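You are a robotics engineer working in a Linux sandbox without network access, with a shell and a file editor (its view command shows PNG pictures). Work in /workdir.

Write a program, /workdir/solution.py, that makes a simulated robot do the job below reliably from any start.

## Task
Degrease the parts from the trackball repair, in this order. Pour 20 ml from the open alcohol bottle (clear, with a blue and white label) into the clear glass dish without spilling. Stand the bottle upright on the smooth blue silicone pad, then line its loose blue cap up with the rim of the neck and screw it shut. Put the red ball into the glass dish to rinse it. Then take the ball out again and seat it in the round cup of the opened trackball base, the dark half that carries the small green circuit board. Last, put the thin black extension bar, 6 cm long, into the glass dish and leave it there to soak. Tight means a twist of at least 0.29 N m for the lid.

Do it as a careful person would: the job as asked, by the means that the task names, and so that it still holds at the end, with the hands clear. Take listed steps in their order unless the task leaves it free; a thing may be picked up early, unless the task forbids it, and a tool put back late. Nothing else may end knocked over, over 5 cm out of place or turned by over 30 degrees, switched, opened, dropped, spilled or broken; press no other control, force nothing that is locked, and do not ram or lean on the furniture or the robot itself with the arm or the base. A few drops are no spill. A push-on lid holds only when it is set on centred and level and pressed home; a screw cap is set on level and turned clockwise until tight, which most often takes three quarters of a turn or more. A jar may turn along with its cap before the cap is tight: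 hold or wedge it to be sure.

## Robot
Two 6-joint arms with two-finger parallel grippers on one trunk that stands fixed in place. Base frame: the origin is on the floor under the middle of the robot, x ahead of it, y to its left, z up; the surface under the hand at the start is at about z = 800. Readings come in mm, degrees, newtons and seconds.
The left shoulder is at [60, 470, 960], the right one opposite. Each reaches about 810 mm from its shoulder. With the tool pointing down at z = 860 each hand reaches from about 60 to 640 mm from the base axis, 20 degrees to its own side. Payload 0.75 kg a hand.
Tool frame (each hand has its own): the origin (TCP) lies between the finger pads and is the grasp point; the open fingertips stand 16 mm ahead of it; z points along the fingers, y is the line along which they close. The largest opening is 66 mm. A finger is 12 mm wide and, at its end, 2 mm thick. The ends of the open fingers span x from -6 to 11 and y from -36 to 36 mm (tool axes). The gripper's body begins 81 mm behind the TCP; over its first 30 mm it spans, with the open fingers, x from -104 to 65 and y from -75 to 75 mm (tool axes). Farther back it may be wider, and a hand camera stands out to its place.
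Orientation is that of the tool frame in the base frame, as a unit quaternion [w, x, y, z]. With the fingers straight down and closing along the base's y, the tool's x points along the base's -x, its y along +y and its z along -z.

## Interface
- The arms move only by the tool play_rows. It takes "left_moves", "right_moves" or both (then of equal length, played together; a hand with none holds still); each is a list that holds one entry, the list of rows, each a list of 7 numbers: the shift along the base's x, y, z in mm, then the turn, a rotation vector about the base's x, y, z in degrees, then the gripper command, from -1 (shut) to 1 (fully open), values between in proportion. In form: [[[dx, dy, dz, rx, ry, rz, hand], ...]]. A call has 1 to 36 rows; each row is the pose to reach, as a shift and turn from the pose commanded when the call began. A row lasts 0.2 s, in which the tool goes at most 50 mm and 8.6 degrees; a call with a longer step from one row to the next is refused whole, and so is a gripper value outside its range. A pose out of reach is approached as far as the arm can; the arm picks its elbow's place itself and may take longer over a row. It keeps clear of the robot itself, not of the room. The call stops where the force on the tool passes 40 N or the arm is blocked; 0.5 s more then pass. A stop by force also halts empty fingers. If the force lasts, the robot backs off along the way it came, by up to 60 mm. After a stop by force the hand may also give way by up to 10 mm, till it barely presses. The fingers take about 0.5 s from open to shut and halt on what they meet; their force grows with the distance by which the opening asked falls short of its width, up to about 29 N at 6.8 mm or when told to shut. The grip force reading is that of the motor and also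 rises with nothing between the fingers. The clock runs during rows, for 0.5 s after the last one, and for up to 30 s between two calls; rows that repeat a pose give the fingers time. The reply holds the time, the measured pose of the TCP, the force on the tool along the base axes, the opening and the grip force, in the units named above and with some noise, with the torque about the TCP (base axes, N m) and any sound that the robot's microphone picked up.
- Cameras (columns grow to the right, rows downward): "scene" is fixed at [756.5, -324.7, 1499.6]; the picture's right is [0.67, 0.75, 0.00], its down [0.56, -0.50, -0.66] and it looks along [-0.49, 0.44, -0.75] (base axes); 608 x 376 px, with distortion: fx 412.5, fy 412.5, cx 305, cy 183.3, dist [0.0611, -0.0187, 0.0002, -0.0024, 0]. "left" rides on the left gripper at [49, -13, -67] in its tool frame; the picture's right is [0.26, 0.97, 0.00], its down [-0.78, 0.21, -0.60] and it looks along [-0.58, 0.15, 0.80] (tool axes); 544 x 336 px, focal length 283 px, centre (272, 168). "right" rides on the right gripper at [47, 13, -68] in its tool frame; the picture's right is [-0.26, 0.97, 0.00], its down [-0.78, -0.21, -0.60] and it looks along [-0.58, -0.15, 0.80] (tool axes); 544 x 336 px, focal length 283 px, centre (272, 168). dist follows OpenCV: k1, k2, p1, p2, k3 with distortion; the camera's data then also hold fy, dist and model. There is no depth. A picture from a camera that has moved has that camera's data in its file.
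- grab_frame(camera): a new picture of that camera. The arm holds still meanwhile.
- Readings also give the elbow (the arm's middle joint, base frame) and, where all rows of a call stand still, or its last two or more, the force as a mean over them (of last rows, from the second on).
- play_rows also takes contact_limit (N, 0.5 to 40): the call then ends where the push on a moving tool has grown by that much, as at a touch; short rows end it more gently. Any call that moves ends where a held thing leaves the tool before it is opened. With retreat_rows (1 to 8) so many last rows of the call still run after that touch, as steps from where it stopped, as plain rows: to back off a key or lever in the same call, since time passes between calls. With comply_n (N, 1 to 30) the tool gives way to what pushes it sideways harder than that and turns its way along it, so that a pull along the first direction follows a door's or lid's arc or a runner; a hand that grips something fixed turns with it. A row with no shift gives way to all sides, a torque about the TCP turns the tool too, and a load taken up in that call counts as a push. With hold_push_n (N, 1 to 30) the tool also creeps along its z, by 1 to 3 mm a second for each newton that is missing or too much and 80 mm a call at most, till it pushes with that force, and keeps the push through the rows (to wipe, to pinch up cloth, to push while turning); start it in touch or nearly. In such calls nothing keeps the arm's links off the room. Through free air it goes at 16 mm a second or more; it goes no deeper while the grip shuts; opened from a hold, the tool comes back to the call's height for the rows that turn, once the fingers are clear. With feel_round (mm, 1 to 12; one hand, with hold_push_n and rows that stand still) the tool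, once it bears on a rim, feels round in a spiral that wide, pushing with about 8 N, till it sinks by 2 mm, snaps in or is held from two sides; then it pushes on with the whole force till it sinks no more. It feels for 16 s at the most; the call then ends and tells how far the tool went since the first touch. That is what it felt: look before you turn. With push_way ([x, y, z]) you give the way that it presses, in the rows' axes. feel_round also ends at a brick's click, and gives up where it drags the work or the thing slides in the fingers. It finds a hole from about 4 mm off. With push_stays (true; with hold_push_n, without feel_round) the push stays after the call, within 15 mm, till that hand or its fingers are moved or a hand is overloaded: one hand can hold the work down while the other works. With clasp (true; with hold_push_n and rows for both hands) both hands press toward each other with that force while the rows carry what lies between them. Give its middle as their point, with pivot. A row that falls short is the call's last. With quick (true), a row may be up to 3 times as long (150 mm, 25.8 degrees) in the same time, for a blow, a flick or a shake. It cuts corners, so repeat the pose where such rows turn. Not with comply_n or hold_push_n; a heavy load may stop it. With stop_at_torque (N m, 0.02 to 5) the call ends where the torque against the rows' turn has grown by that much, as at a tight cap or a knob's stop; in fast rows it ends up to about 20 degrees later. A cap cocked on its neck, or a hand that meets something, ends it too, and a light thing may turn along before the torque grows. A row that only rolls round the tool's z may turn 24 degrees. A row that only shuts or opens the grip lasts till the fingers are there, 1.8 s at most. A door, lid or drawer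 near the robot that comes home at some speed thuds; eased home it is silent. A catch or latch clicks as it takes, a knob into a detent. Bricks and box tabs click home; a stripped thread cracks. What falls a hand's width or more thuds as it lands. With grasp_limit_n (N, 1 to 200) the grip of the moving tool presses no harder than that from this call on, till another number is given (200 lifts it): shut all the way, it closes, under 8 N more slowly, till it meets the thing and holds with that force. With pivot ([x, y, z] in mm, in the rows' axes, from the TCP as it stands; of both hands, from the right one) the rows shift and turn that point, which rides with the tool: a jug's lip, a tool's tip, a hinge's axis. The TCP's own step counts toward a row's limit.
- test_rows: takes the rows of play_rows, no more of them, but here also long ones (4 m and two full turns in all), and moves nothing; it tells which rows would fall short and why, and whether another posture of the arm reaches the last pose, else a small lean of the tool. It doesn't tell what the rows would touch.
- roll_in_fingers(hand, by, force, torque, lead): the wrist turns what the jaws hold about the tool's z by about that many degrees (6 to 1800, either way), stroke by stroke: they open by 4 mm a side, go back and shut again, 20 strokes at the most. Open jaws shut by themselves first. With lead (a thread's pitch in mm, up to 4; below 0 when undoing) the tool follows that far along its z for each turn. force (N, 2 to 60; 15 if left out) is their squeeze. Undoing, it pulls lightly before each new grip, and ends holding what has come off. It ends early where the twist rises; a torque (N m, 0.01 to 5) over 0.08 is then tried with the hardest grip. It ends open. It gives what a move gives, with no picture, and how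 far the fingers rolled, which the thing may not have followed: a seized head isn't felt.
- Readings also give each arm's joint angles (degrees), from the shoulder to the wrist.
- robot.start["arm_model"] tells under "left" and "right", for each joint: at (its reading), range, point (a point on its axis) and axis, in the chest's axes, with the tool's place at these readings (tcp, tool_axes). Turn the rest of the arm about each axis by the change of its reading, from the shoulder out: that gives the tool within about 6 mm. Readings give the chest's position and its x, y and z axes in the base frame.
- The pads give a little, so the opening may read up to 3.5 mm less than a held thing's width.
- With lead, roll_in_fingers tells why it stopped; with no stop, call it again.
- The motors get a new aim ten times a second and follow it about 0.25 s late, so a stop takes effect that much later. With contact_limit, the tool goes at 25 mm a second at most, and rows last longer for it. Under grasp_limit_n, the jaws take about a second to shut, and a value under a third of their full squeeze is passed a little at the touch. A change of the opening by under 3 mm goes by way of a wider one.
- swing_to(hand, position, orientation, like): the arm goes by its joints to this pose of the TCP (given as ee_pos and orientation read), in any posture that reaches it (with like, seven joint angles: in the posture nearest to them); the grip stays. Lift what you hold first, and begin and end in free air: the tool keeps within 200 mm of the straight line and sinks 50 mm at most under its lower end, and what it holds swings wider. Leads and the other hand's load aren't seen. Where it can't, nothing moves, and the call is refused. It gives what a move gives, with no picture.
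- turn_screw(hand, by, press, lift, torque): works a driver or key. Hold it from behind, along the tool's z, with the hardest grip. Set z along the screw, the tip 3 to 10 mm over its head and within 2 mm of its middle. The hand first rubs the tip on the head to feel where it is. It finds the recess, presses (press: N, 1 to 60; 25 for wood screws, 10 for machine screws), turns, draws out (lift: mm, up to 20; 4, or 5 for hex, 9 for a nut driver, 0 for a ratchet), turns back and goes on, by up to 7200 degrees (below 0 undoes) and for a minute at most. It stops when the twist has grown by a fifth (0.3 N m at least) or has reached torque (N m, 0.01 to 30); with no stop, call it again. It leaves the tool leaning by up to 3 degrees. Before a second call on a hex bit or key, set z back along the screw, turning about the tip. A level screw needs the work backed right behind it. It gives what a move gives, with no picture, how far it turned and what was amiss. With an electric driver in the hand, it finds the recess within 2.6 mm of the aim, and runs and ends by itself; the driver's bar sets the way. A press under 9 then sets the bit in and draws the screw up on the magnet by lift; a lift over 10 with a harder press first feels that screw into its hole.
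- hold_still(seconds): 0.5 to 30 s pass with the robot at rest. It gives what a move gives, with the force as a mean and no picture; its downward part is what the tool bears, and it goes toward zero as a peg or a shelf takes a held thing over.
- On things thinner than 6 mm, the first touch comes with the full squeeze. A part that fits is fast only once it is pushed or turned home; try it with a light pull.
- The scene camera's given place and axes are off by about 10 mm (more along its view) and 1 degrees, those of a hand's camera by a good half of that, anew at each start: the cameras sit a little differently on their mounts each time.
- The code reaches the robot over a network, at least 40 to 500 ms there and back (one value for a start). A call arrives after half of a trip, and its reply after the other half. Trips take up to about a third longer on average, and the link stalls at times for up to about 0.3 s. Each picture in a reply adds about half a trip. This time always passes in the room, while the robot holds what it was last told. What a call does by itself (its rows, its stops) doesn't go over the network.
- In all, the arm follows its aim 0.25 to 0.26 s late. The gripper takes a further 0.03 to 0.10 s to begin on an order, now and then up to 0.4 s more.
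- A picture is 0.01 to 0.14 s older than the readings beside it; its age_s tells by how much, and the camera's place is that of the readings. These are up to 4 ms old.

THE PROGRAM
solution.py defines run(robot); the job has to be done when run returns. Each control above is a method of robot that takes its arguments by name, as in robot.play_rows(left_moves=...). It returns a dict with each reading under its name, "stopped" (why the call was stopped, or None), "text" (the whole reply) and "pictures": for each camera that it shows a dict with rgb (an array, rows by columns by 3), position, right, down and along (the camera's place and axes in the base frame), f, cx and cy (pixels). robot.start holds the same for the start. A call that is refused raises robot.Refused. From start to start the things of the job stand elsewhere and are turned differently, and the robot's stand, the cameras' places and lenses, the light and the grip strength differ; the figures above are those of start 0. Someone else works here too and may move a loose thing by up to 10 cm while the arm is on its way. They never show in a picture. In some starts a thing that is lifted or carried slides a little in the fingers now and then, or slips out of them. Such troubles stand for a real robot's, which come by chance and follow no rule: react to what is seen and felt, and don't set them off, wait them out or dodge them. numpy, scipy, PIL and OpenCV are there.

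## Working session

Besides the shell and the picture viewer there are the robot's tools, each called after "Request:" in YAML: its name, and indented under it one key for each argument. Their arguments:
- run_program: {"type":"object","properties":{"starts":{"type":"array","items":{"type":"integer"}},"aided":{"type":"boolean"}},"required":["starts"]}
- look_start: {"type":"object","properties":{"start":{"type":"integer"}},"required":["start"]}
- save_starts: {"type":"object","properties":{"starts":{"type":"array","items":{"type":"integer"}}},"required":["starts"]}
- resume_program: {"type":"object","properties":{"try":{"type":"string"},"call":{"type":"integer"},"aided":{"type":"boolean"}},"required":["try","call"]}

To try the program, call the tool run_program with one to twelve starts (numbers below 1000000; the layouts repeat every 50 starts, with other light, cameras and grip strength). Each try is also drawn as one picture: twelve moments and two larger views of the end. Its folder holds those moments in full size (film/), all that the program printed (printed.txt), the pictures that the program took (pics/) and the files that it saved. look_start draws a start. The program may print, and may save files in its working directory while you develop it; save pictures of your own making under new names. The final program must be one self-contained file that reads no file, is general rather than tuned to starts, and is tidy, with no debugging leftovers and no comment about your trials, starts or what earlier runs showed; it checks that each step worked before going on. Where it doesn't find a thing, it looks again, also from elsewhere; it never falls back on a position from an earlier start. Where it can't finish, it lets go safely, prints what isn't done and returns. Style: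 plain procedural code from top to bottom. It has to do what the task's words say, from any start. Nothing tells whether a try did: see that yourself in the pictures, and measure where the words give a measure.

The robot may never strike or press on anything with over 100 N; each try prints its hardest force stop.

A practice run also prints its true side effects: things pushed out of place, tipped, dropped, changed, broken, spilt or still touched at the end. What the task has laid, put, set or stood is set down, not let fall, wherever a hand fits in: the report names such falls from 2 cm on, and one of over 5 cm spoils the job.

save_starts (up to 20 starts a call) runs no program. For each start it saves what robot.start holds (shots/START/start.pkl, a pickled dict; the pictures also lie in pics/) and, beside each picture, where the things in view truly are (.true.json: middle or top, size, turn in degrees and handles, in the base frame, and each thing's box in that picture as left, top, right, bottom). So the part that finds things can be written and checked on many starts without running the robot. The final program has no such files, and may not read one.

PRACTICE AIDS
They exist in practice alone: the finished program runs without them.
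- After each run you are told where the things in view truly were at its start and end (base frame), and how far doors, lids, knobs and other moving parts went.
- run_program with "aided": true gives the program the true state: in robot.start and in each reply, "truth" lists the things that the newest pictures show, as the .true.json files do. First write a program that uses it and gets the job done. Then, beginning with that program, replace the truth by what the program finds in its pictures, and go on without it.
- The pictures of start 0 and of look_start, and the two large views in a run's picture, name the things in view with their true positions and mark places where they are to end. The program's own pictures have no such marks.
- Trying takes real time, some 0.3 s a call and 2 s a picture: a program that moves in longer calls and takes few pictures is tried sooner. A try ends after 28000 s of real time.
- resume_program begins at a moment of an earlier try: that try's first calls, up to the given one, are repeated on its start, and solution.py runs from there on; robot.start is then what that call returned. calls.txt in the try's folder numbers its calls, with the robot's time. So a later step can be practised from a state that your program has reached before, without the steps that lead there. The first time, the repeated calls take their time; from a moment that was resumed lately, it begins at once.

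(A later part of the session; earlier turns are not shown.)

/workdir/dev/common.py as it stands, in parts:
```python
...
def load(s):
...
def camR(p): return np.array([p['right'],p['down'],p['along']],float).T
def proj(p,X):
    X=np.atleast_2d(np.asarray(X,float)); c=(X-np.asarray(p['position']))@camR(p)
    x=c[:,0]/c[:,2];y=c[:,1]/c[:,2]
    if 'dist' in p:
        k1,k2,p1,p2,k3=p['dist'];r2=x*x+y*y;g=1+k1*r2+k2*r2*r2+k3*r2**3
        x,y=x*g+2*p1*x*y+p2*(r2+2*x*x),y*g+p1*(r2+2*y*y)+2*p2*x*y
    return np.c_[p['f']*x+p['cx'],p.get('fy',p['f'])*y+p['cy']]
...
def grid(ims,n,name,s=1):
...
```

```bash
cd /workdir/dev; ls ../runs/004_start0; cat >> common.py <<'EOF'
def runlog(name):
    return pickle.load(open(f'/workdir/runs/{name}/log.pkl','rb'))
def pics(name): return [e[1] for e in runlog(name) if e[0]=='pic']
def label(im,t):
    im=im.copy();cv2.putText(im,str(t),(4,18),0,0.6,(255,255,0),1,cv2.LINE_AA);return im
EOF
python3 -c "
from common import *
P=pics('004_start0')
grid([label(p['rgb'],i) for i,p in enumerate(P[:26]) if i not in (10,25)],4,'a',0.85)
"; head -24 ../runs/004_start0/printed.txt | sed 's/array//g' | cut -c1-200
```

```text
calls.txt
film
film.png
log.pkl
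pics
printed.txt
solution.py
left [ 330  100 1100] (([ 0.3, -0.1,  1.7]), ([-0.3, -0.5,  0.3])) (([ 0.5, -0.7,  1.7]), ([-0.3, -0.1,  0.1])) [50.5, 29.2, 0.0, 40.2, 8.8, 116.5, 54.1] [-16.9, 19.9, -14.4]
EXTRA {'left hand out of reach, approached as far as the arm can': 'row 6 (row 6: the arm is stretched; short by 8.0 mm and 3.0 degrees)'}
left [ 400   60 1050] (([-6.7,  2.8, -0.5]), ([0.7, 1.8, 3.2])) (([  0.9,  -0.3, -11. ]), ([1. , 0.6, 0.4])) [50.3, 49.6, 0.0, 14.8, -0.1, 116.8, 10.6] [7.5, -8.9, 1.0]
left [420 150 980] (([-0.2,  0. ,  1.2]), ([-0.6,  1.8, -0.3])) (([0.5, 1.3, 0.2]), ([-0.4,  0.3, -0. ])) [41.3, 25.3, 0.0, 69.6, 0.3, 85.1, -38.8] [16.6, -14.7, 4.7]
left [480 120 950] (([-2.1,  1.6,  3.1]), ([ 1.8, -0.8,  0.4])) (([-0.8, -2.2,  3.9]), ([ 0. , -0.8,  0.6])) [42.1, 23.3, 0.0, 81.8, -7.6, 50.1, 16.1] [5.4, -5.7, 3.1]
left [540  60 930] (([-4.1,  3. ,  1.5]), ([-0.3,  0.7, -0.3])) (([ 1.4, -0.7, -0.6]), ([-0.4, -0. , -0.5])) [40.3, 34.3, 0.0, 73.6, 1.3, 31.9, -1.4] [-14.2, 12.5, 0.2]
left [560  40 960] (([ 1.6,  2.7, -3.8]), ([0.5, 0. , 0.4])) (([ 1.4, -0.4, -1.2]), ([-0.2, -0. ,  0.1])) [40.6, 34.7, 0.0, 71.9, 0.4, 23.3, -0.4] [-12.9, 11.4, -0.4]
left [400 150 950] (([ 0.1, -4. , -1.9]), ([ 1.8, -0.2, -0.6])) (([0.3, 0.4, 0.4]), ([0. , 0.1, 0.5])) [43.2, 23.3, 0.0, 78.5, 0.1, 78.2, 43.6] [14.6, -14.1, 1.5]
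left [400 150 950] (([-0.5,  1.9, -0.6]), ([ 1.2, -0.5, -0.2])) (([-0.8, -0.3,  1. ]), ([ 0.3, -0.1,  0.2])) [43.5, 23.2, 0.0, 78.6, -0.3, 78.2, 83.7] [-4.9, 4.0, -5.3]
left [400 150 950] (([-0.1, -0.1,  3.2]), ([ 1.4, -1.2, -0.5])) (([ 0.8, -1.8,  3.2]), ([-0. , -0.6,  0.5])) [43.6, 23.2, 0.0, 78.3, -0.5, 78.1, 134.1] [3.2, -3.8, 0.1]
left [400 150 950] (([-0.8,  2. ,  4. ]), ([-0.1,  2.1,  0.5])) (([ 1.9, -0.9, -0.3]), ([ 0. , -0.1, -0.6])) [43.2, 23.7, 0.0, 78.0, -0.1, 78.2, 42.6] [6.2, -4.9, 3.5]
left [400 150 950] (([-1.1,  0. , -1.4]), ([0.1, 0.9, 0.4])) (([ 0.3,  0.2, -2.9]), ([ 0. ,  0.4, -0. ])) [43.1, 23.8, 0.0, 78.6, 0.2, 78.1, -27.1] [10.3, -9.4, 3.7]
left [400 150 950] (([-1.4,  0.5,  0.8]), ([-0.2,  1.5,  0.1])) (([ 1.9, -0.3, -1.2]), ([-0.1,  0.2, -0.4])) [43.0, 23.7, 0.0, 78.2, 0.2, 78.2, -97.5] [10.1, -8.3, 4.0]
left [300 200 980] (([ 0.7, -1.2,  2.1]), ([2.2, 0.4, 0.6])) (([-0.5, -0.2,  0.3]), ([ 0.2, -0. ,  0.2])) [48.7, -14.4, 0.0, 126.3, -0.7, 38.2, 0.8] [6.7, -10.8, 1.6]
left [300 200 980] (([-1.6,  1.4,  4.6]), ([-0.8, -0.8,  0.1])) (([-0.8,  0.8,  0.3]), ([0.2, 0.1, 0.1])) [48.4, 18.6, 0.0, 83.8, 0.0, 102.8, 0.1] [-10.8, 12.8, -4.4]
EXTRA {'left hand out of reach, approached as far as the arm can': 'row 4 (row 4: joint 5 at its end (1 is at the shoulder); short by 20.0 mm and 1.0 degrees)'}
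EXTRA {'left hand out of reach, approached as far as the arm can': 'row 1 (row 1: joint 5 at its end (1 is at the shoulder); short by 21.0 mm and 1.0 degrees)'}
left [ 350  100 1000] (([-7.4, 17.4, -7.2]), ([-0.8, -0.7,  0.8])) (([-7.1, 16.9, -7. ]), ([-0.9, -0.8,  0.7])) [51.3, 43.8, 0.0, 40.0, 0.0, 125.1, 0.1] [-18.5, 23.3, -7.2]
left [ 350  100 1000] (([  1.5,  -1.1, -10.8]), ([ 1.6,  1.6, -0.5])) (([ 1.3, -0.1,  0.7]), ([-0.2, -0. , -0.2])) [51.7, 9.4, 0.0, 91.8, 0.2, 58.7, -60.4] [10.6, -13.2, 3.5]
left [ 350  100 1000] (([-4.2,  2.4,  9.2]), ([ 2.9, -0.6,  0.6])) (([ 1.8, -1.6,  5.4]), ([-0.2,  0.1,  0.4])) [51.9, 9.6, 0.0, 90.6, 0.0, 59.7, 60.2] [0.7, -3.2, 6.0]
left [ 400    0 1000] (([-0.8,  4.3, -6.6]), ([-0.3,  0.9,  0.2])) (([ 1.4, -1.3, -1.3]), ([ 0.4, -0.1, -0.2])) [61.9, 33.5, 0.0, 57.5, -24.7, 71.3, 55.9] [-11.1, 21.1, -5.8]
left [ 400    0 1000] (([-2.2, -1.8,  1.1]), ([-0.2,  1.1, -0.3])) (([ 0.8, -1.1,  0.5]), ([ 0.1,  0.4, -0.1])) [47.4, 31.0, 0.0, 61.4, 21.9, 66.6, -47.7] [-2.0, 1.5, 0.8]
left [380 -80 980] (([-0.9,  3.4, -3. ]), ([ 0.7, -0.5, -0.2])) (([ 1. , -1.3,  0.6]), ([ 0.1, -0.4,  0.5])) [60.0, 35.9, 0.0, 58.8, -0.9, 50.3, 0.8] [-11.7, 20.8, -4.3]
left [ 330  100 1100] (([  4.2,  -8.2, -10.1]), ([ 1.8, -0.1, -0.3])) (([0.6, 0.9, 2. ]), ([-0.1,  0.1,  0.4])) [50.3, 29.0, 0.0, 40.5, 8.8, 116.6, 54.2] [17.1, -20.6, 13.3]
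```

View /workdir/view/a.png

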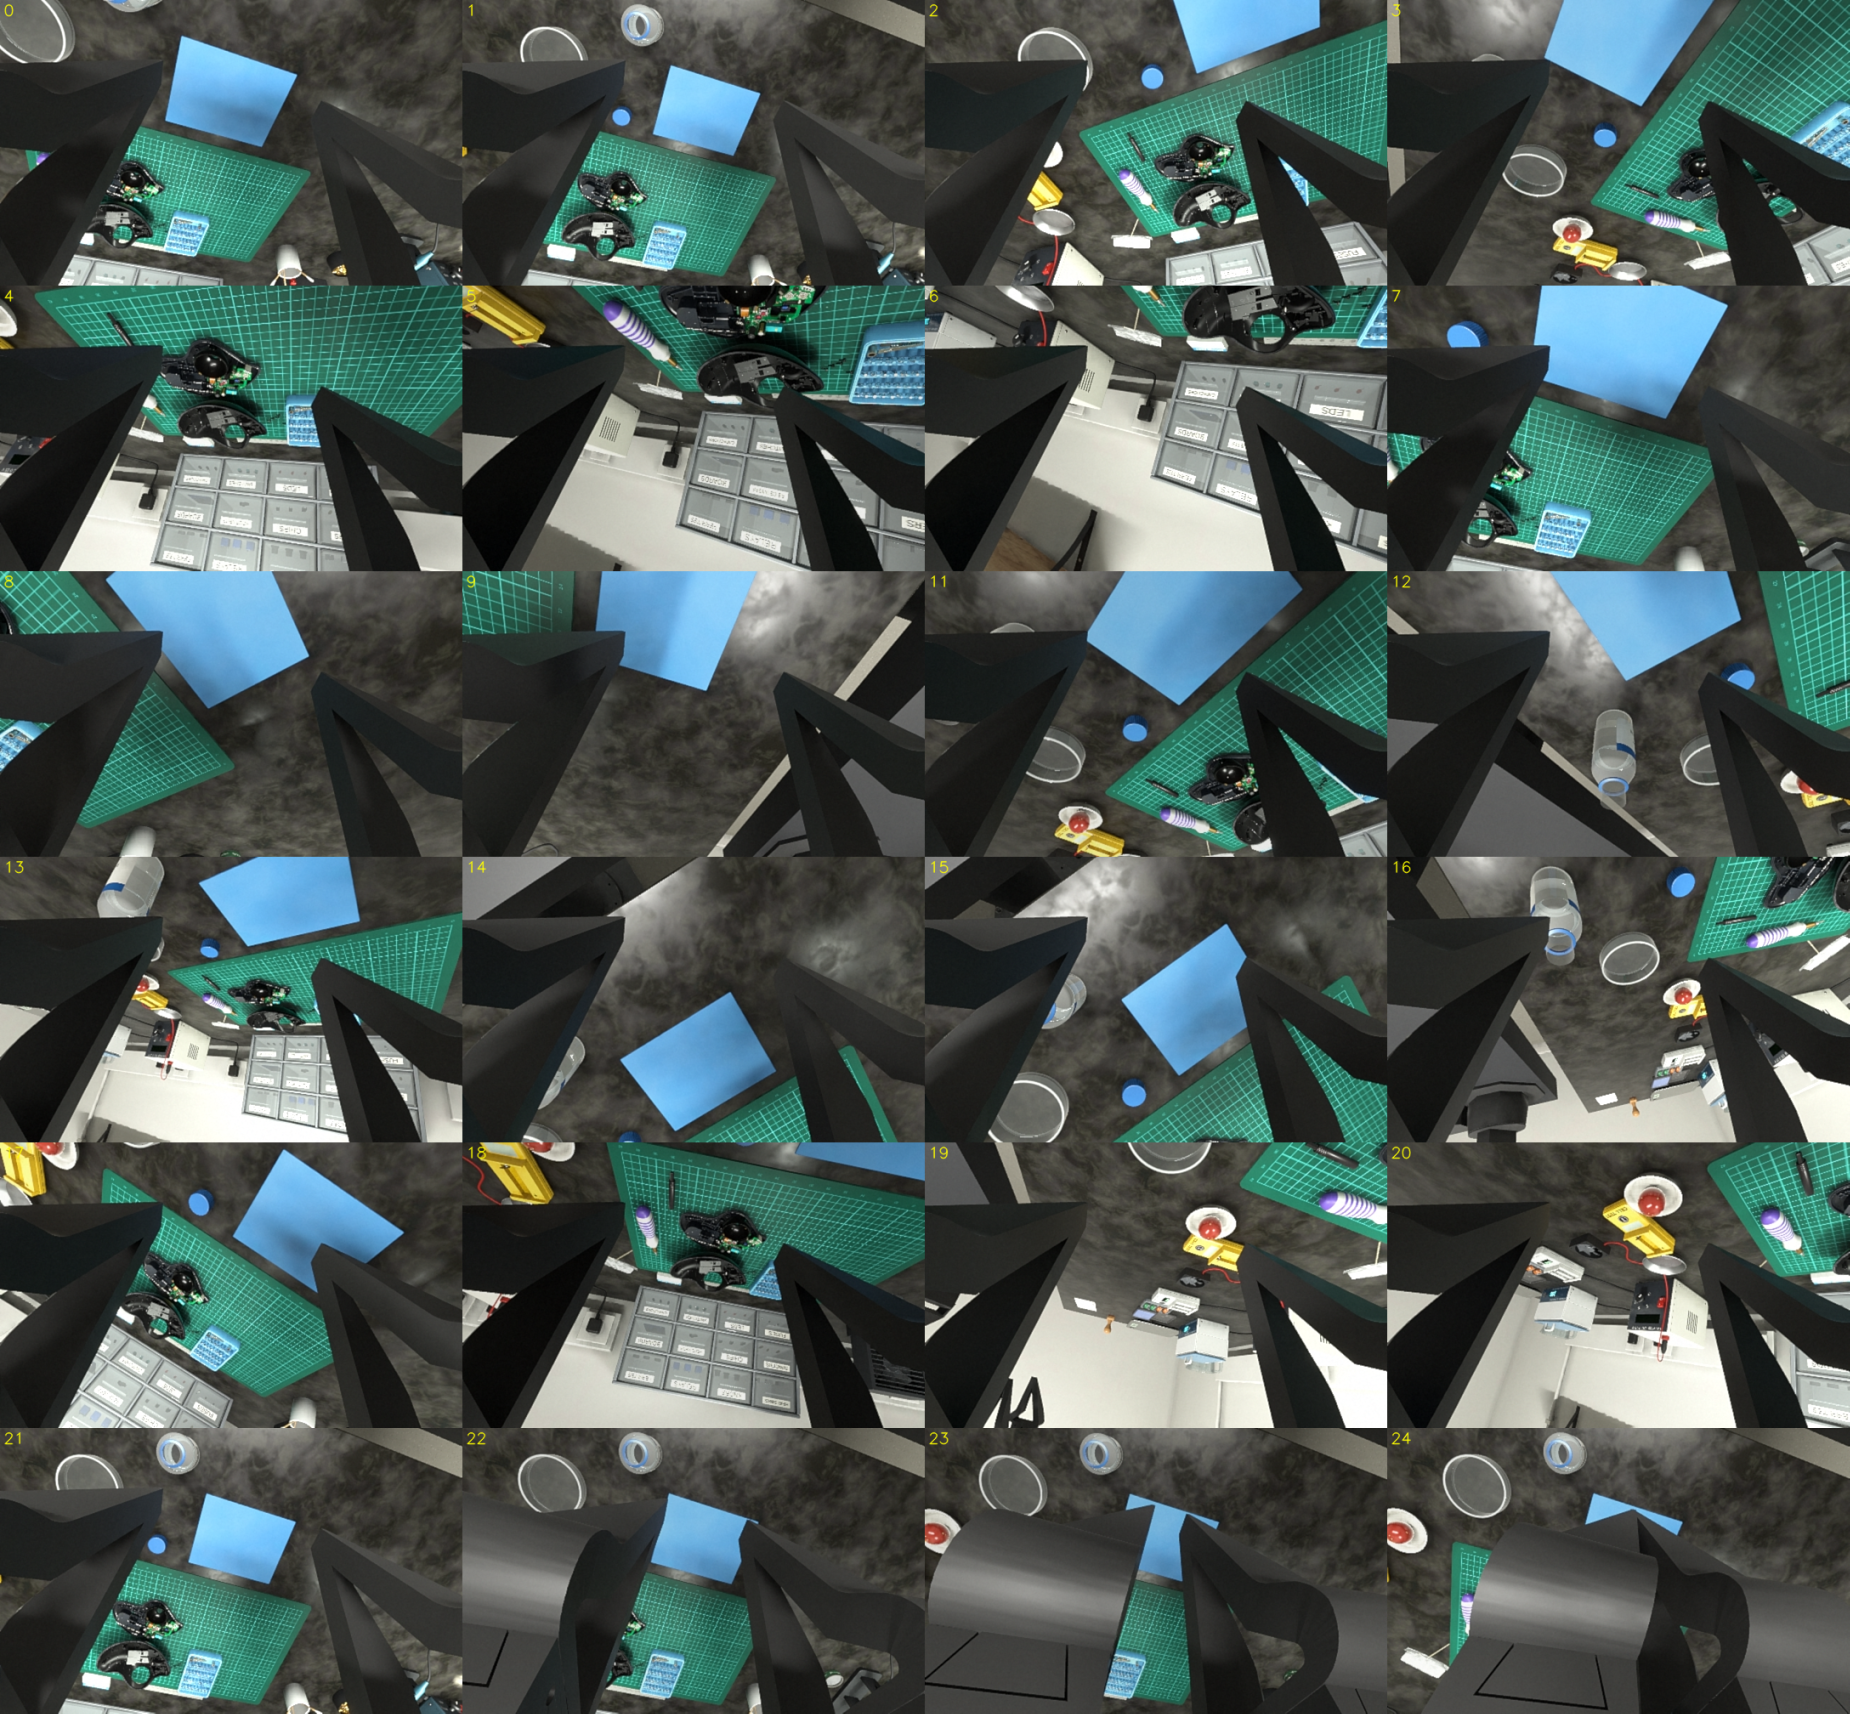

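```bash
cd /workdir/dev; cat > ba0.py <<'EOF'
from common import *
from scipy.spatial.transform import Rotation as Rot
from scipy.optimize import least_squares
import scipy.sparse as sp, sys, time
X0,X1,Y0,Y1=190,820,-450,450
def finger_mask(P):
    m=np.max([cv2.GaussianBlur(p['rgb'].max(2),(0,0),1.0) for p in P],0)
    return m
def rect(p,mask,res=1.0):
    xs=np.arange(X0,X1,res);ys=np.arange(Y0,Y1,res)
    G=np.stack(np.meshgrid(xs,ys,indexing='ij'),-1).reshape(-1,2)
    X=np.c_[G,np.full(len(G),801.)]
    c=(X-p['position'])@camR(p)
    uv=proj(p,X).reshape(len(xs),len(ys),2).astype(np.float32)-0.5
    d=np.linalg.norm(X-p['position'],axis=1)
    ok=((c[:,2]>10)&((p['position'][2]-801)/d>0.4)).reshape(len(xs),len(ys))
    g=np.log(cv2.GaussianBlur(p['rgb'].astype(np.float32).mean(2),(0,0),0.7)+10)
    im=cv2.remap(g,uv[...,0],uv[...,1],cv2.INTER_LINEAR)
    m=(cv2.remap(mask.astype(np.float32),uv[...,0],uv[...,1],cv2.INTER_LINEAR)>0.99)&ok
    w=m.astype(np.float32)
    bl=lambda a,s: cv2.GaussianBlur(a*w,(0,0),s)/(cv2.GaussianBlur(w,(0,0),s)+1e-4)
    h=bl(im,1.0)-bl(im,12); h=h/np.sqrt(bl(h*h,15)+0.0005)
    return np.clip(128+45*h*w,0,255).astype(np.uint8),m
if __name__=='__main__':
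    P=[p for p in pics('004_start0') if p['tag']=='' and p['cam']=='left']
    Q=[p for p in pics('004_start0') if p['tag']=='' and p['cam']=='right']
    ims=[]
    for c in ('left','right'):
        A=np.array([load(s)[0]['pictures'][c]['rgb'] for s in range(40)])
        ims.append(np.clip(np.median(A,0)*2,0,255).astype(np.uint8))
    mask=np.ones((336,544))
    R=[cv2.cvtColor(rect(P[i],mask)[0],cv2.COLOR_GRAY2RGB) for i in (1,15)]
    grid(ims+[cv2.resize(r,None,fx=.8,fy=.8) for r in R],2,'a')
EOF
python3 ba0.py
```

```text
(no output)
```

View /workdir/view/a.png

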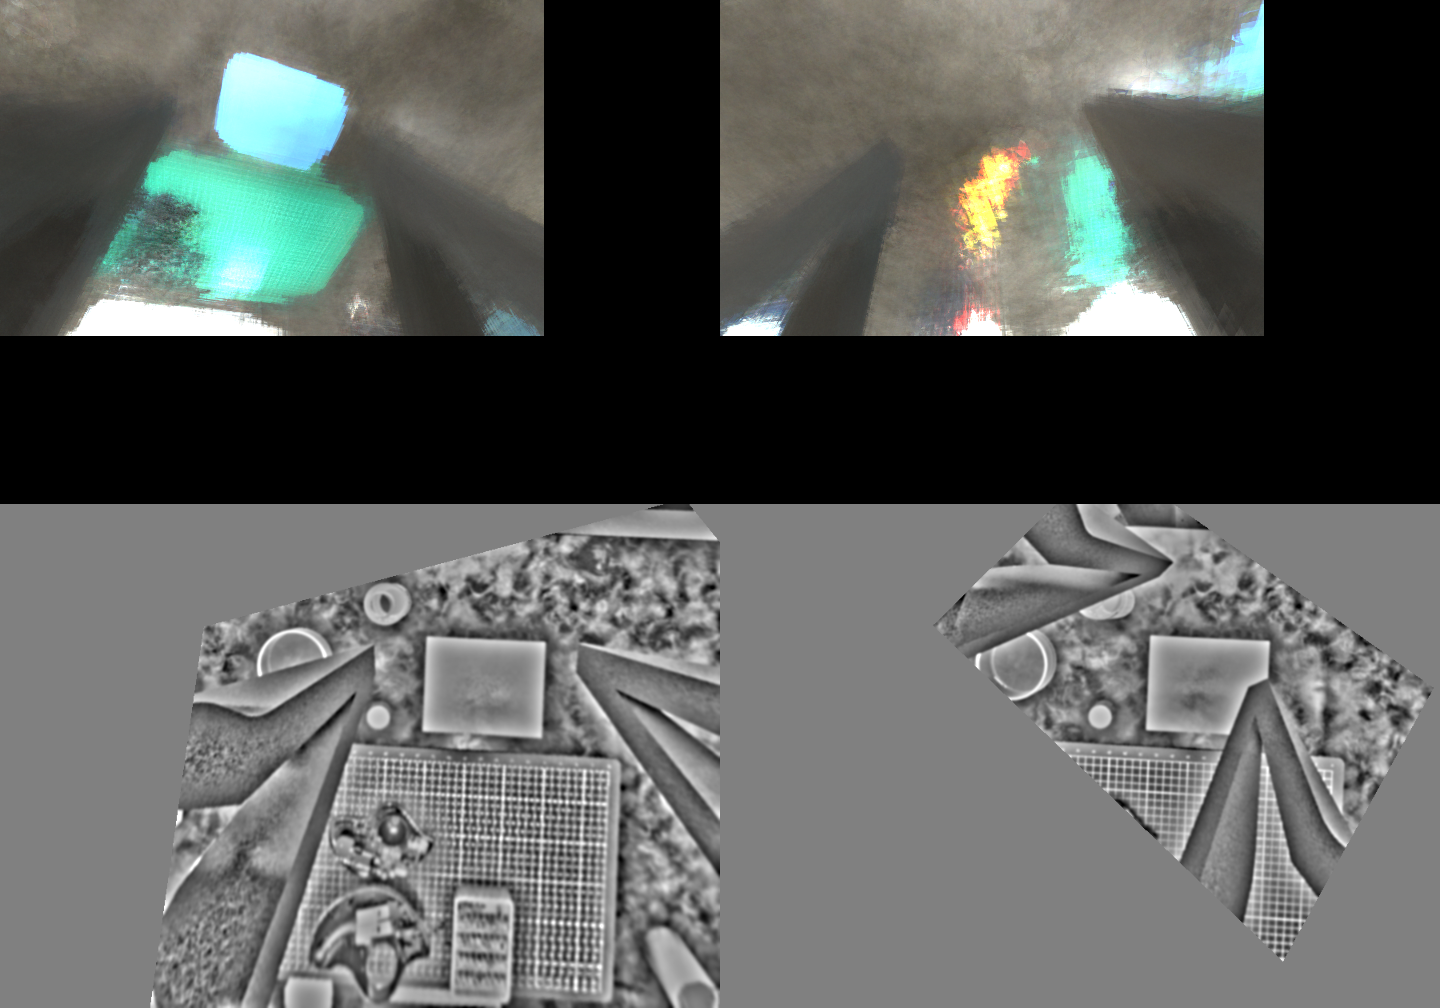

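```bash
cd /workdir/dev; cat > ba1.py <<'EOF'
from common import *
from scipy.spatial.transform import Rotation as Rot
import sys, time
X0,X1,Y0,Y1=190,820,-450,450
xs=np.arange(X0,X1,1.);ys=np.arange(Y0,Y1,1.)
G=np.stack(np.meshgrid(xs,ys,indexing='ij'),-1).reshape(-1,2)
def fmask(cam):
    if cam=='scene': return np.ones((376,608),np.uint8)
    m=np.ones((336,544),np.uint8)
    cv2.fillPoly(m,[np.array([(0,55),(205,62),(205,110),(110,336),(0,336)]),np.array([(345,105),(380,100),(544,180),(544,336),(370,336),(345,180)])],0)
    return m if cam=='left' else m[:,::-1].copy()
def rect(p,z=800.):
    X=np.c_[G,np.full(len(G),z)];sh=(len(xs),len(ys))
    c=(X-p['position'])@camR(p)
    uv=proj(p,X).reshape(*sh,2).astype(np.float32)-0.5
    d=np.linalg.norm(X-p['position'],axis=1)
    ok=((c[:,2]>10)&((p['position'][2]-801)/d>0.4)).reshape(sh)
    rgb=cv2.remap(cv2.GaussianBlur(p['rgb'].astype(np.float32),(0,0),0.6),uv[...,0],uv[...,1],cv2.INTER_LINEAR)
    m=(cv2.remap(fmask(p['cam']).astype(np.float32),uv[...,0],uv[...,1],cv2.INTER_LINEAR)>0.99)&ok
    return rgb,m
def norm(rgb,m,s1=1.0,s2=10):
    im=np.log(rgb.mean(2)+10);w=m.astype(np.float32)
    bl=lambda a,s: cv2.GaussianBlur(a*w,(0,0),s)/(cv2.GaussianBlur(w,(0,0),s)+1e-4)
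    h=bl(im,s1)-bl(im,s2); h=h/np.sqrt(bl(h*h,15)+0.0005)
    return np.clip(128+45*h*w,0,255).astype(np.uint8)
def bare(rgb,m):
    b=cv2.GaussianBlur(rgb,(0,0),1.5);sat=(b.max(2)-b.min(2))/(b.max(2)+15)
    return cv2.erode((m&(sat<0.25)).astype(np.uint8),np.ones((7,7),np.uint8))>0
def ray(p,uv):
    uv=np.asarray(uv,float).reshape(-1,2)
    if 'dist' in p:
        K=np.array([[p['f'],0,p['cx']],[0,p['fy'],p['cy']],[0,0,1]]);n=cv2.undistortPoints(uv[:,None],K,np.array(p['dist']))[:,0]
    else: n=(uv-[p['cx'],p['cy']])/p['f']
    return np.c_[n,np.ones(len(n))]
def tocam(p,X):
    c=(X-p['position'])@camR(p);return c/c[:,2:]
def setpose(p,t,R): p['position']=t;p['right'],p['down'],p['along']=R.T
def skew(v):
    z=np.zeros(len(v));return np.stack([np.c_[z,-v[:,2],v[:,1]],np.c_[v[:,2],z,-v[:,0]],np.c_[-v[:,1],v[:,0],z]],1)
def sift_matches(P):
    sift=cv2.SIFT_create(1500,contrastThreshold=0.02);F=[]
    for p in P:
        rgb,m=rect(p);im=norm(rgb,m)
        kp=sift.detect(im,cv2.erode(m.astype(np.uint8),np.ones((9,9),np.uint8)))
        kp=list({(k.pt,k.size):k for k in kp}.values())
        for k in kp:k.angle=0
        kp,d=sift.compute(im,kp)
        F.append((np.array([[k.pt[1]+X0,k.pt[0]+Y0,800] for k in kp]),d))
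    M=[]
    for i in range(len(P)):
        for j in range(i):
            (a,da),(b,db)=F[i],F[j]
            if len(a)<10 or len(b)<10: continue
            D=(da*da).sum(1)[:,None]+(db*db).sum(1)-2*da@db.T
            D[np.hypot(a[:,None,0]-b[:,0],a[:,None,1]-b[:,1])>80]=1e9
            o=np.argsort(D,1)[:,:2];r=np.arange(len(a))
            ok=(D[r,o[:,0]]<0.7*D[r,o[:,1]])&(D[r,o[:,0]]<300**2)
            if ok.sum()<10: continue
            A,B=a[ok],b[o[ok,0]]
            H,inl=cv2.findHomography(A[:,:2],B[:,:2],cv2.RANSAC,2.0)
            if H is None or inl.sum()<12: continue
            inl=inl[:,0]>0
            M.append((i,j,tocam(P[i],A[inl]),tocam(P[j],B[inl]),np.full(inl.sum(),801.5)))
    return M
def ncc_matches(P,rad=6,h=15,step=20):
    I=[]
    for p in P:
        rgb,m=rect(p);b=bare(rgb,m);I.append((norm(rgb,b,1.2,8),cv2.erode(b.astype(np.uint8),np.ones((2*h+1,2*h+1),np.uint8))))
    M=[];k=h+rad
    gx,gy=np.meshgrid(np.arange(k,len(xs)-k,step),np.arange(k,len(ys)-k,step),indexing='ij');gx=gx.ravel();gy=gy.ravel()
    for i in range(len(P)):
        for j in range(i):
            ok=(I[i][1][gx,gy]>0)&(I[j][1][gx,gy]>0);A=[];B=[]
            for x,y in zip(gx[ok],gy[ok]):
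                c=cv2.matchTemplate(I[j][0][x-k:x+k+1,y-k:y+k+1],I[i][0][x-h:x+h+1,y-h:y+h+1],cv2.TM_CCOEFF_NORMED)
                u,v=np.unravel_index(c.argmax(),c.shape)
                if c[u,v]<0.7 or min(u,v)==0 or max(u,v)==2*rad: continue
                g=np.array([c[u+1,v]-c[u-1,v],c[u,v+1]-c[u,v-1]])/2
                xy=(c[u+1,v+1]+c[u-1,v-1]-c[u+1,v-1]-c[u-1,v+1])/4
                H=np.array([[c[u+1,v]+c[u-1,v]-2*c[u,v],xy],[xy,c[u,v+1]+c[u,v-1]-2*c[u,v]]])
                if np.linalg.eigvalsh(H)[1]>-0.015: continue
                s=-np.linalg.solve(H,g)
                A.append((x+X0,y+Y0,800));B.append((x+X0+u-rad+s[0],y+Y0+v-rad+s[1],800))
            if len(A)>=4: M.append((i,j,tocam(P[i],np.array(A,float)),tocam(P[j],np.array(B)),np.full(len(A),800.)))
    return M
def ba(P,M,anch=(),sig=0.5,it=8):
    n=len(P)
    for t in range(it):
        H=np.zeros((6*n,6*n));g=np.zeros(6*n);E=[]
        for i,j,a,b,z in M:
            p,q=P[i],P[j];d=a@camR(p).T;v=d*((z-p['position'][2])/d[:,2])[:,None];X=p['position']+v
            w=X-q['position'];c=w@camR(q);r=(c[:,:2]/c[:,2:]-b[:,:2])*q['f']
            Jp=np.zeros((len(a),2,3));Jp[:,0,0]=Jp[:,1,1]=1/c[:,2];Jp[:,:,2]=-c[:,:2]/c[:,2:]**2;Jp=Jp@camR(q).T*q['f']
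            Pl=np.eye(3)-np.einsum('ni,j->nij',d/d[:,2:],[0,0,1])
            J=np.concatenate([Jp@Pl,-Jp@Pl@skew(v),-Jp,Jp@skew(w)],2)
            s=sig*np.sqrt(.5+.5*(np.linalg.norm(v,axis=1)/p['f']/np.linalg.norm(w,axis=1)*q['f'])**2)
            e=np.linalg.norm(r,axis=1)/s;E.append(e*sig);k=max(2,60/3**t) if it>6 else 2
            wt=(1/s/np.sqrt(1+(e/k)**2))
            J=(J*wt[:,None,None]).reshape(-1,12);r=(r*wt[:,None]).ravel();ix=np.r_[6*i:6*i+6,6*j:6*j+6]
            H[np.ix_(ix,ix)]+=J.T@J;g[ix]+=J.T@r
        EA=[]
        for j,X,b,nrm in anch:
            q=P[j];w=X-q['position'];c=w@camR(q);r=((c[:,:2]/c[:,2:]-b[:,:2])*q['f']*nrm).sum(1)
            Jp=np.zeros((len(X),2,3));Jp[:,0,0]=Jp[:,1,1]=1/c[:,2];Jp[:,:,2]=-c[:,:2]/c[:,2:]**2;Jp=Jp@camR(q).T*q['f']
            J=np.einsum('ni,nij->nj',nrm,np.concatenate([-Jp,Jp@skew(w)],2));wt=1/0.4/np.sqrt(1+(r/(1 if t>1 else 10))**2);EA.append(np.abs(r))
            J=J*wt[:,None];H[6*j:6*j+6,6*j:6*j+6]+=J.T@J;g[6*j:6*j+6]+=J.T@(r*wt)
        for i,p in enumerate(P):
            r=np.r_[p['position']-p['t0'],Rot.from_matrix(camR(p)@p['R0'].T).as_rotvec()];w=1/np.array([10]*3+[.06]*3)**2
            H[6*i:6*i+6,6*i:6*i+6]+=np.diag(w);g[6*i:6*i+6]+=w*r
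        s=-np.linalg.solve(H,g).reshape(n,6)
        for p,d in zip(P,s): setpose(p,p['position']+d[:3],Rot.from_rotvec(d[3:]).as_matrix()@camR(p))
    C=np.sqrt(np.diag(np.linalg.inv(H))).reshape(n,6)
    for p,c in zip(P,C): p['sd']=c
    E=np.concatenate(E);print('ba',len(M),len(E),np.median(E).round(2),np.median(np.concatenate(EA)).round(2) if EA else '')
def pad_anchors(P,pc,rng):
    out=[];cs=np.array([[60,75],[60,-75],[-60,-75],[-60,75]],float)
    for j,p in enumerate(P):
        f=p['rgb'].astype(np.float32);bl=f.mean(2);blue=f[...,2]-f[...,0];m=fmask(p['cam']);XX=[];B=[];N=[]
        for k in range(4):
            a,b=cs[k],cs[(k+1)%4];nn=(a+b)/np.linalg.norm(a+b)
            for t in np.linspace(.1,.9,16):
                X=np.r_[pc[:2]+a+(b-a)*t,803.]
                if (p['position'][:2]-X[:2])@nn>0:
                    if (p['position'][:2]-X[:2])@nn>0.3*(p['position'][2]-800): continue
                    X[2]=802
                if (X-p['position'])@p['along']<30: continue
                u=proj(p,[X,X+np.r_[(b-a)/100,0],X+np.r_[nn,0]]);tg=u[1]-u[0];n=np.array([-tg[1],tg[0]])/np.linalg.norm(tg);n*=np.sign(n@(u[2]-u[0]))
                s=np.arange(-rng,rng+.01,.25);pts=(u[0]+s[:,None]*n-.5).astype(np.float32)
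                sm=lambda im: cv2.remap(im,pts[None,:,0],pts[None,:,1],cv2.INTER_LINEAR)[0]
                if sm(m).min()<1: continue
                v=sm(bl);w=sm(blue)
                if w[0]<40 or w[-1]>15 or v[0]<v[-1]+40: continue
                if rng>5: v=w
                e=np.clip((v-v[-3:].mean())/(v[:3].mean()-v[-3:].mean()),0,1).sum()*.25-.125-rng
                XX.append(X);B.append(u[0]+e*n);N.append(n)
        if XX: out.append((j,np.array(XX),ray(p,B),np.array(N)))
    return out
def solve(name):
    L=runlog(name);P=[p for p in pics(name) if p['tag']=='' and p['cam']!='scene']
    pc=np.array([t['top'] for t in L[0][1]['truth'] if t['name']=='blue silicone pad' and 'top' in t][0])
    for p in P:
        p['t0']=p['position'].copy();p['R0']=Rot.from_matrix(camR(p)).as_matrix();setpose(p,p['t0'],p['R0'])
    t=time.time();M=sift_matches(P);print(time.time()-t);ba(P,M,sig=1)
    M=sift_matches(P);ba(P,M,sig=1)
    ba(P,M,pad_anchors(P,pc,18),sig=1);ba(P,M,pad_anchors(P,pc,8),sig=1)
    for k in range(2):
        M2=ncc_matches(P);print(time.time()-t);ba(P,M2,pad_anchors(P,pc,4),it=5)
    pickle.dump([{k:v for k,v in p.items()} for p in P],open(f'/workdir/runs/{name}/poses.pkl','wb'))
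    return P
if __name__=='__main__':
    for name in sys.argv[1:]:
        P=solve(name)
        if len(sys.argv)==2:
          for p in P: print(p['cam'],(p['position']-p['t0']).round(1),Rot.from_matrix(camR(p)@p['R0'].T).as_rotvec(degrees=True).round(2),p['sd'][:3].max().round(2))
EOF
python3 ba1.py 004_start0
```

```text
26.56933331489563
ba 502 24776 0.42 
ba 572 30553 0.4 
ba 572 30553 0.4 0.24
ba 572 30553 0.4 0.19
69.94329333305359
ba 294 5477 0.21 0.09
80.85716271400452
ba 300 5533 0.21 0.08
left [ 5.8 -4.9 10.1] [-1.52  0.74  3.24] 0.43
left [ 7.6 -3.  10.1] [-1.17  0.68  2.54] 0.58
left [ 2.9 -7.3 11.2] [-1.64  0.56  2.53] 0.42
left [-4.  -6.   9.3] [-2.04  0.58  3.43] 0.28
left [-0.1  0.1 -0.1] [-0.09 -0.31  0.12] 8.71
left [ 0.1 -0.1  0. ] [ 0.18  0.4  -0.11] 8.55
left [0. 0. 0.] [-0. -0.  0.] 10.0
left [ 5.5 -3.8 10.7] [-1.78  0.31  3.58] 0.88
left [ 8.1  1.7 11.2] [-1.69  0.62  3.61] 0.32
left [ 4.9  8.1 10.8] [-1.6   0.69  3.59] 0.39
left [ 5.6 -3.8 10.5] [-1.82  0.32  3.57] 0.92
left [-3.6 -6.7  9.2] [-1.93  0.45  3.67] 0.29
left [-8.6  1.9  7.5] [-2.17  0.75  3.58] 0.66
left [-4.  -3.5 12.1] [-2.67  1.59  3.63] 0.64
left [ 1.9 -9.8  5.3] [-1.03 -0.21  3.37] 0.46
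left [ 3.1 -8.5  4.8] [-1.04 -0.22  2.61] 0.54
left [-9.7 -0.2  8. ] [-2.43  1.65  3.41] 0.29
left [ 4.1  0.4 13. ] [-2.22  1.38  3.44] 0.58
left [-2.   1.7  9.4] [-3.17  0.89  2.1 ] 3.0
left [-4.1  0.3 12.5] [-1.91  2.15  3.29] 0.26
left [-3.7 -1.4 12.1] [-2.36  2.32  2.92] 0.52
left [ 7.5 -3.4 10.1] [-1.15  0.68  2.54] 0.58
right [-7.2  8.9 -1. ] [ 3.98 -0.79 -2.62] 0.48
right [-2.5  6.8  4.1] [ 3.12  0.98 -1.96] 0.29
right [-5.3  6.5  4.8] [ 3.81  0.62 -1.57] 0.63
right [-11.6  -0.7  -2.2] [ 4.17  0.94 -3.13] 0.38
right [-8.3  7.6 -7. ] [ 4.17 -0.77 -3.23] 2.23
right [0. 0. 0.] [ 0. -0.  0.] 10.0
right [0. 0. 0.] [-0.  0.  0.] 10.0
right [-1.7  9.   2.3] [ 3.61  0.56 -3.5 ] 0.26
right [5.6 7.3 3.3] [ 3.25  0.68 -3.55] 0.3
right [ 9.1 -0.5  2.4] [ 3.04  0.99 -3.42] 0.3
right [-2.   9.   2.3] [ 3.61  0.54 -3.51] 0.29
right [-11.8   1.4  -1.2] [ 3.97  0.85 -3.56] 1.03
right [ -6.6 -10.3  -1.8] [ 3.66  1.46 -3.49] 0.95
right [-9.5  6.3 -0.4] [ 4.52  1.5  -3.66] 0.55
right [-11.4   4.1  -0.8] [ 3.37  0.47 -3.41] 0.42
right [-7.8  1.4 -0.5] [ 3.26  0.89 -2.44] 0.57
right [-9.8 -4.7 -4.1] [ 4.2   2.25 -3.14] 0.37
right [-0.2  9.3  6.9] [ 3.71  1.54 -3.5 ] 0.35
right [-4.6  8.6  0.4] [ 3.87  1.66 -1.93] 3.47
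right [-9.2 -0.9  1.9] [ 3.92  2.31 -3.29] 0.4
right [-7.6  5.1  3.1] [ 4.01  2.6  -2.81] 0.48
right [-2.5  6.9  4.2] [ 3.12  0.98 -1.95] 0.29
```

```bash
cd /workdir/dev; python3 ba1.py 004_start3 >/dev/null; cat > kin0.py <<'EOF'
from common import *
from scipy.spatial.transform import Rotation as Rot
import sys
np.set_printoptions(linewidth=200,suppress=True,precision=2)
def chain(m,q):
    R=np.eye(3);t=np.zeros(3);ax=[];pt=[]
    for k in (0,1,3,4,5,6):
        a=np.array(m['axis'][k]);p=np.array(m['point'][k]);ax.append(R@a);pt.append(R@p+t+[0,0,960])
        r=Rot.from_rotvec(a*(q[k]-m['at'][k]),degrees=True).as_matrix();t=R@(p-r@p)+t;R=R@r
    return np.array(ax),np.array(pt),R@m['tcp']+t+[0,0,960],R@np.array(m['tool_axes']).T
def gravity(ax,pt,tcp,R):
    ms=[(0.8,(pt[1]*.3+pt[2]*.7),1),(0.75,(pt[2]*.4+pt[4]*.6),2),(0.75,tcp-R@[10,0,115],5)]
    return np.array([sum(m*9.81*ax[k]@np.cross((c-pt[k])/1000,[0,0,-1]) for m,c,l in ms if k<=l) for k in range(6)])
def cols(m,p):
    q=p['read'][p['cam']+'_joint angles'];ax,pt,tcp,R=chain(m,q);c=p['t0'];d=np.pi/180
    J=[np.r_[np.cross(ax[k],c-pt[k])*d,ax[k]] for k in range(6)]
    C={'q%d'%k:J[k] for k in range(6)}
    for k in range(3): C['ct%d'%k]=np.r_[R[:,k],0,0,0];C['cr%d'%k]=np.r_[0,0,0,R[:,k]]
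    g=gravity(ax,pt,tcp,R)
    for k in (1,2,3,4,5): C['g%d'%k]=J[k]*g[k]
    for k in (3,4,5): C['b%d'%k]=J[k]*np.tanh(g[k]/.05)
    for k in range(3): e=np.eye(3)[k];C['t%d'%k]=np.r_[e,0,0,0];C['r%d'%k]=np.r_[np.cross(e,c-pt[0])*d,e]
    C['l1']=np.r_[(pt[2]-pt[1])/306,0,0,0];C['l2']=np.r_[(pt[4]-pt[2])/300,0,0,0]
    return C,g
if __name__=='__main__':
  for name in sys.argv[1:]:
    P=pickle.load(open(f'/workdir/runs/{name}/poses.pkl','rb'));am=runlog(name)[0][1]['arm_model']
    for side in ('left','right'):
        Q=[p for p in P if p['cam']==side and p['sd'][:3].max()<1.2]
        y=np.array([np.r_[p['position']-p['t0'],Rot.from_matrix(camR(p)@p['R0'].T).as_rotvec(degrees=True)] for p in Q])
        C=[cols(am[side],p)[0] for p in Q];w=np.array([1,1,1,5,5,5])
        for pre in (('q','c'),('q','c','g'),('q','c','g','t'),('q','c','g','t','r'),('q','c','g','t','r','l','b')):
            ks=[k for k in C[0] if k.startswith(pre)]
            A=np.array([[c[k]*w for k in ks] for c in C]).transpose(0,2,1).reshape(-1,len(ks))
            x=np.linalg.solve(A.T@A+np.diag([1 if k[:2]=='cr' or k[0]=='r' else .01 for k in ks]),A.T@(y*w).ravel());r=y-(A@x).reshape(-1,6)/w
            print(name,side,pre,r.std(0))
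            if len(pre)in(3,4,7):print('    ',' '.join('%s=%.2f'%kv for kv in zip(ks,x)))
EOF
python3 kin0.py 004_start0 004_start3
```

```text
004_start0 left ('q', 'c') [0.37 0.43 0.63 0.07 0.06 0.06]
004_start0 left ('q', 'c', 'g') [0.39 0.44 0.51 0.07 0.07 0.05]
     q0=-0.58 q1=-0.89 q2=0.65 q3=1.81 q4=-0.87 q5=2.63 ct0=-5.51 cr0=-0.08 ct1=-2.37 cr1=-0.21 ct2=-8.41 cr2=-0.01 g1=0.04 g2=0.03 g3=-0.11 g4=0.14 g5=-1.10
004_start0 left ('q', 'c', 'g', 't') [0.3  0.39 0.45 0.06 0.06 0.05]
     q0=-0.58 q1=-0.22 q2=-0.04 q3=1.81 q4=-0.92 q5=2.64 ct0=-5.62 cr0=-0.08 ct1=-2.29 cr1=-0.20 ct2=-9.09 cr2=0.00 g1=0.00 g2=0.11 g3=-0.20 g4=-0.05 g5=-0.99 t0=-1.39 t1=1.40 t2=0.84
004_start0 left ('q', 'c', 'g', 't', 'r') [0.29 0.37 0.44 0.06 0.06 0.05]
004_start0 left ('q', 'c', 'g', 't', 'r', 'l', 'b') [0.28 0.38 0.41 0.06 0.06 0.05]
     q0=-0.55 q1=-0.07 q2=0.41 q3=1.94 q4=-0.99 q5=2.66 ct0=-5.63 cr0=-0.07 ct1=-2.24 cr1=-0.19 ct2=-9.19 cr2=0.00 g1=0.01 g2=0.01 g3=0.17 g4=0.12 g5=0.02 b3=-0.05 b4=-0.03 b5=-0.05 t0=-0.96 r0=-0.05 t1=2.11 r1=-0.24 t2=1.53 r2=0.01 l1=-0.47 l2=0.70
004_start0 right ('q', 'c') [0.47 0.78 1.17 0.08 0.13 0.08]
004_start0 right ('q', 'c', 'g') [0.57 0.71 1.06 0.09 0.12 0.08]
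     q0=-0.92 q1=-1.48 q2=0.67 q3=3.32 q4=-1.60 q5=1.89 ct0=1.63 cr0=-0.11 ct1=7.62 cr1=-0.52 ct2=2.83 cr2=0.02 g1=0.04 g2=0.14 g3=0.31 g4=-0.34 g5=1.14
004_start0 right ('q', 'c', 'g', 't') [0.38 0.69 0.87 0.08 0.09 0.09]
     q0=-1.03 q1=-0.53 q2=-0.42 q3=3.33 q4=-1.76 q5=1.77 ct0=1.43 cr0=-0.11 ct1=7.62 cr1=-0.51 ct2=2.45 cr2=0.04 g1=-0.00 g2=0.31 g3=0.21 g4=-0.58 g5=1.28 t0=-2.83 t1=-1.70 t2=2.20
004_start0 right ('q', 'c', 'g', 't', 'r') [0.44 0.61 0.88 0.07 0.09 0.06]
004_start0 right ('q', 'c', 'g', 't', 'r', 'l', 'b') [0.43 0.51 0.76 0.07 0.08 0.06]
     q0=-1.07 q1=-0.57 q2=-0.10 q3=3.14 q4=-1.64 q5=1.74 ct0=1.48 cr0=-0.10 ct1=7.68 cr1=-0.50 ct2=2.52 cr2=0.03 g1=0.01 g2=0.19 g3=0.13 g4=-0.11 g5=0.01 b3=0.00 b4=-0.08 b5=0.09 t0=-5.40 r0=0.22 t1=-2.46 r1=0.07 t2=1.14 r2=-0.01 l1=0.69 l2=2.25
004_start3 left ('q', 'c') [0.83 0.58 1.23 0.09 0.12 0.04]
004_start3 left ('q', 'c', 'g') [0.87 0.65 0.58 0.1  0.15 0.04]
     q0=-0.76 q1=-1.84 q2=1.36 q3=2.78 q4=-1.29 q5=-0.68 ct0=1.20 cr0=-0.45 ct1=-3.75 cr1=-0.07 ct2=-3.43 cr2=0.08 g1=0.09 g2=-0.04 g3=0.33 g4=0.42 g5=1.94
004_start3 left ('q', 'c', 'g', 't') [0.57 0.42 0.27 0.08 0.11 0.04]
     q0=-0.89 q1=-0.12 q2=-0.49 q3=2.77 q4=-1.37 q5=-0.85 ct0=0.89 cr0=-0.45 ct1=-3.53 cr1=-0.02 ct2=-5.35 cr2=0.03 g1=0.01 g2=0.19 g3=-0.08 g4=-0.09 g5=2.41 t0=-4.45 t1=2.91 t2=1.76
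004_start3 left ('q', 'c', 'g', 't', 'r') [0.56 0.39 0.27 0.07 0.11 0.05]
004_start3 left ('q', 'c', 'g', 't', 'r', 'l', 'b') [0.57 0.39 0.26 0.07 0.11 0.05]
     q0=-0.87 q1=0.11 q2=-0.36 q3=2.86 q4=-1.39 q5=-0.84 ct0=0.88 cr0=-0.43 ct1=-3.50 cr1=-0.01 ct2=-5.35 cr2=0.03 g1=0.00 g2=0.15 g3=0.15 g4=0.01 g5=0.03 b3=-0.04 b4=-0.03 b5=0.20 t0=-4.37 r0=-0.08 t1=3.62 r1=-0.20 t2=1.68 r2=0.01 l1=0.28 l2=0.41
004_start3 right ('q', 'c') [0.63 0.69 1.24 0.06 0.08 0.04]
004_start3 right ('q', 'c', 'g') [0.79 0.69 0.66 0.06 0.12 0.03]
     q0=-0.51 q1=-1.43 q2=2.25 q3=1.95 q4=-0.99 q5=0.15 ct0=-0.29 cr0=-0.69 ct1=2.94 cr1=0.02 ct2=-5.38 cr2=0.01 g1=0.07 g2=-0.39 g3=0.28 g4=0.56 g5=0.11
004_start3 right ('q', 'c', 'g', 't') [0.37 0.32 0.33 0.05 0.07 0.03]
     q0=-0.65 q1=-0.11 q2=0.40 q3=1.96 q4=-0.86 q5=0.05 ct0=-0.51 cr0=-0.68 ct1=2.94 cr1=0.05 ct2=-6.62 cr2=-0.02 g1=0.01 g2=-0.16 g3=0.05 g4=0.17 g5=0.49 t0=-4.00 t1=-2.44 t2=0.40
004_start3 right ('q', 'c', 'g', 't', 'r') [0.36 0.26 0.32 0.04 0.06 0.03]
004_start3 right ('q', 'c', 'g', 't', 'r', 'l', 'b') [0.33 0.19 0.3  0.04 0.05 0.03]
     q0=-0.65 q1=0.06 q2=0.69 q3=1.95 q4=-0.81 q5=0.05 ct0=-0.54 cr0=-0.68 ct1=2.96 cr1=0.04 ct2=-6.55 cr2=-0.02 g1=0.02 g2=-0.24 g3=-0.01 g4=0.10 g5=0.01 b3=0.02 b4=0.04 b5=0.03 t0=-4.47 r0=0.23 t1=-2.85 r1=-0.20 t2=-0.20 r2=-0.01 l1=0.39 l2=1.03
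```

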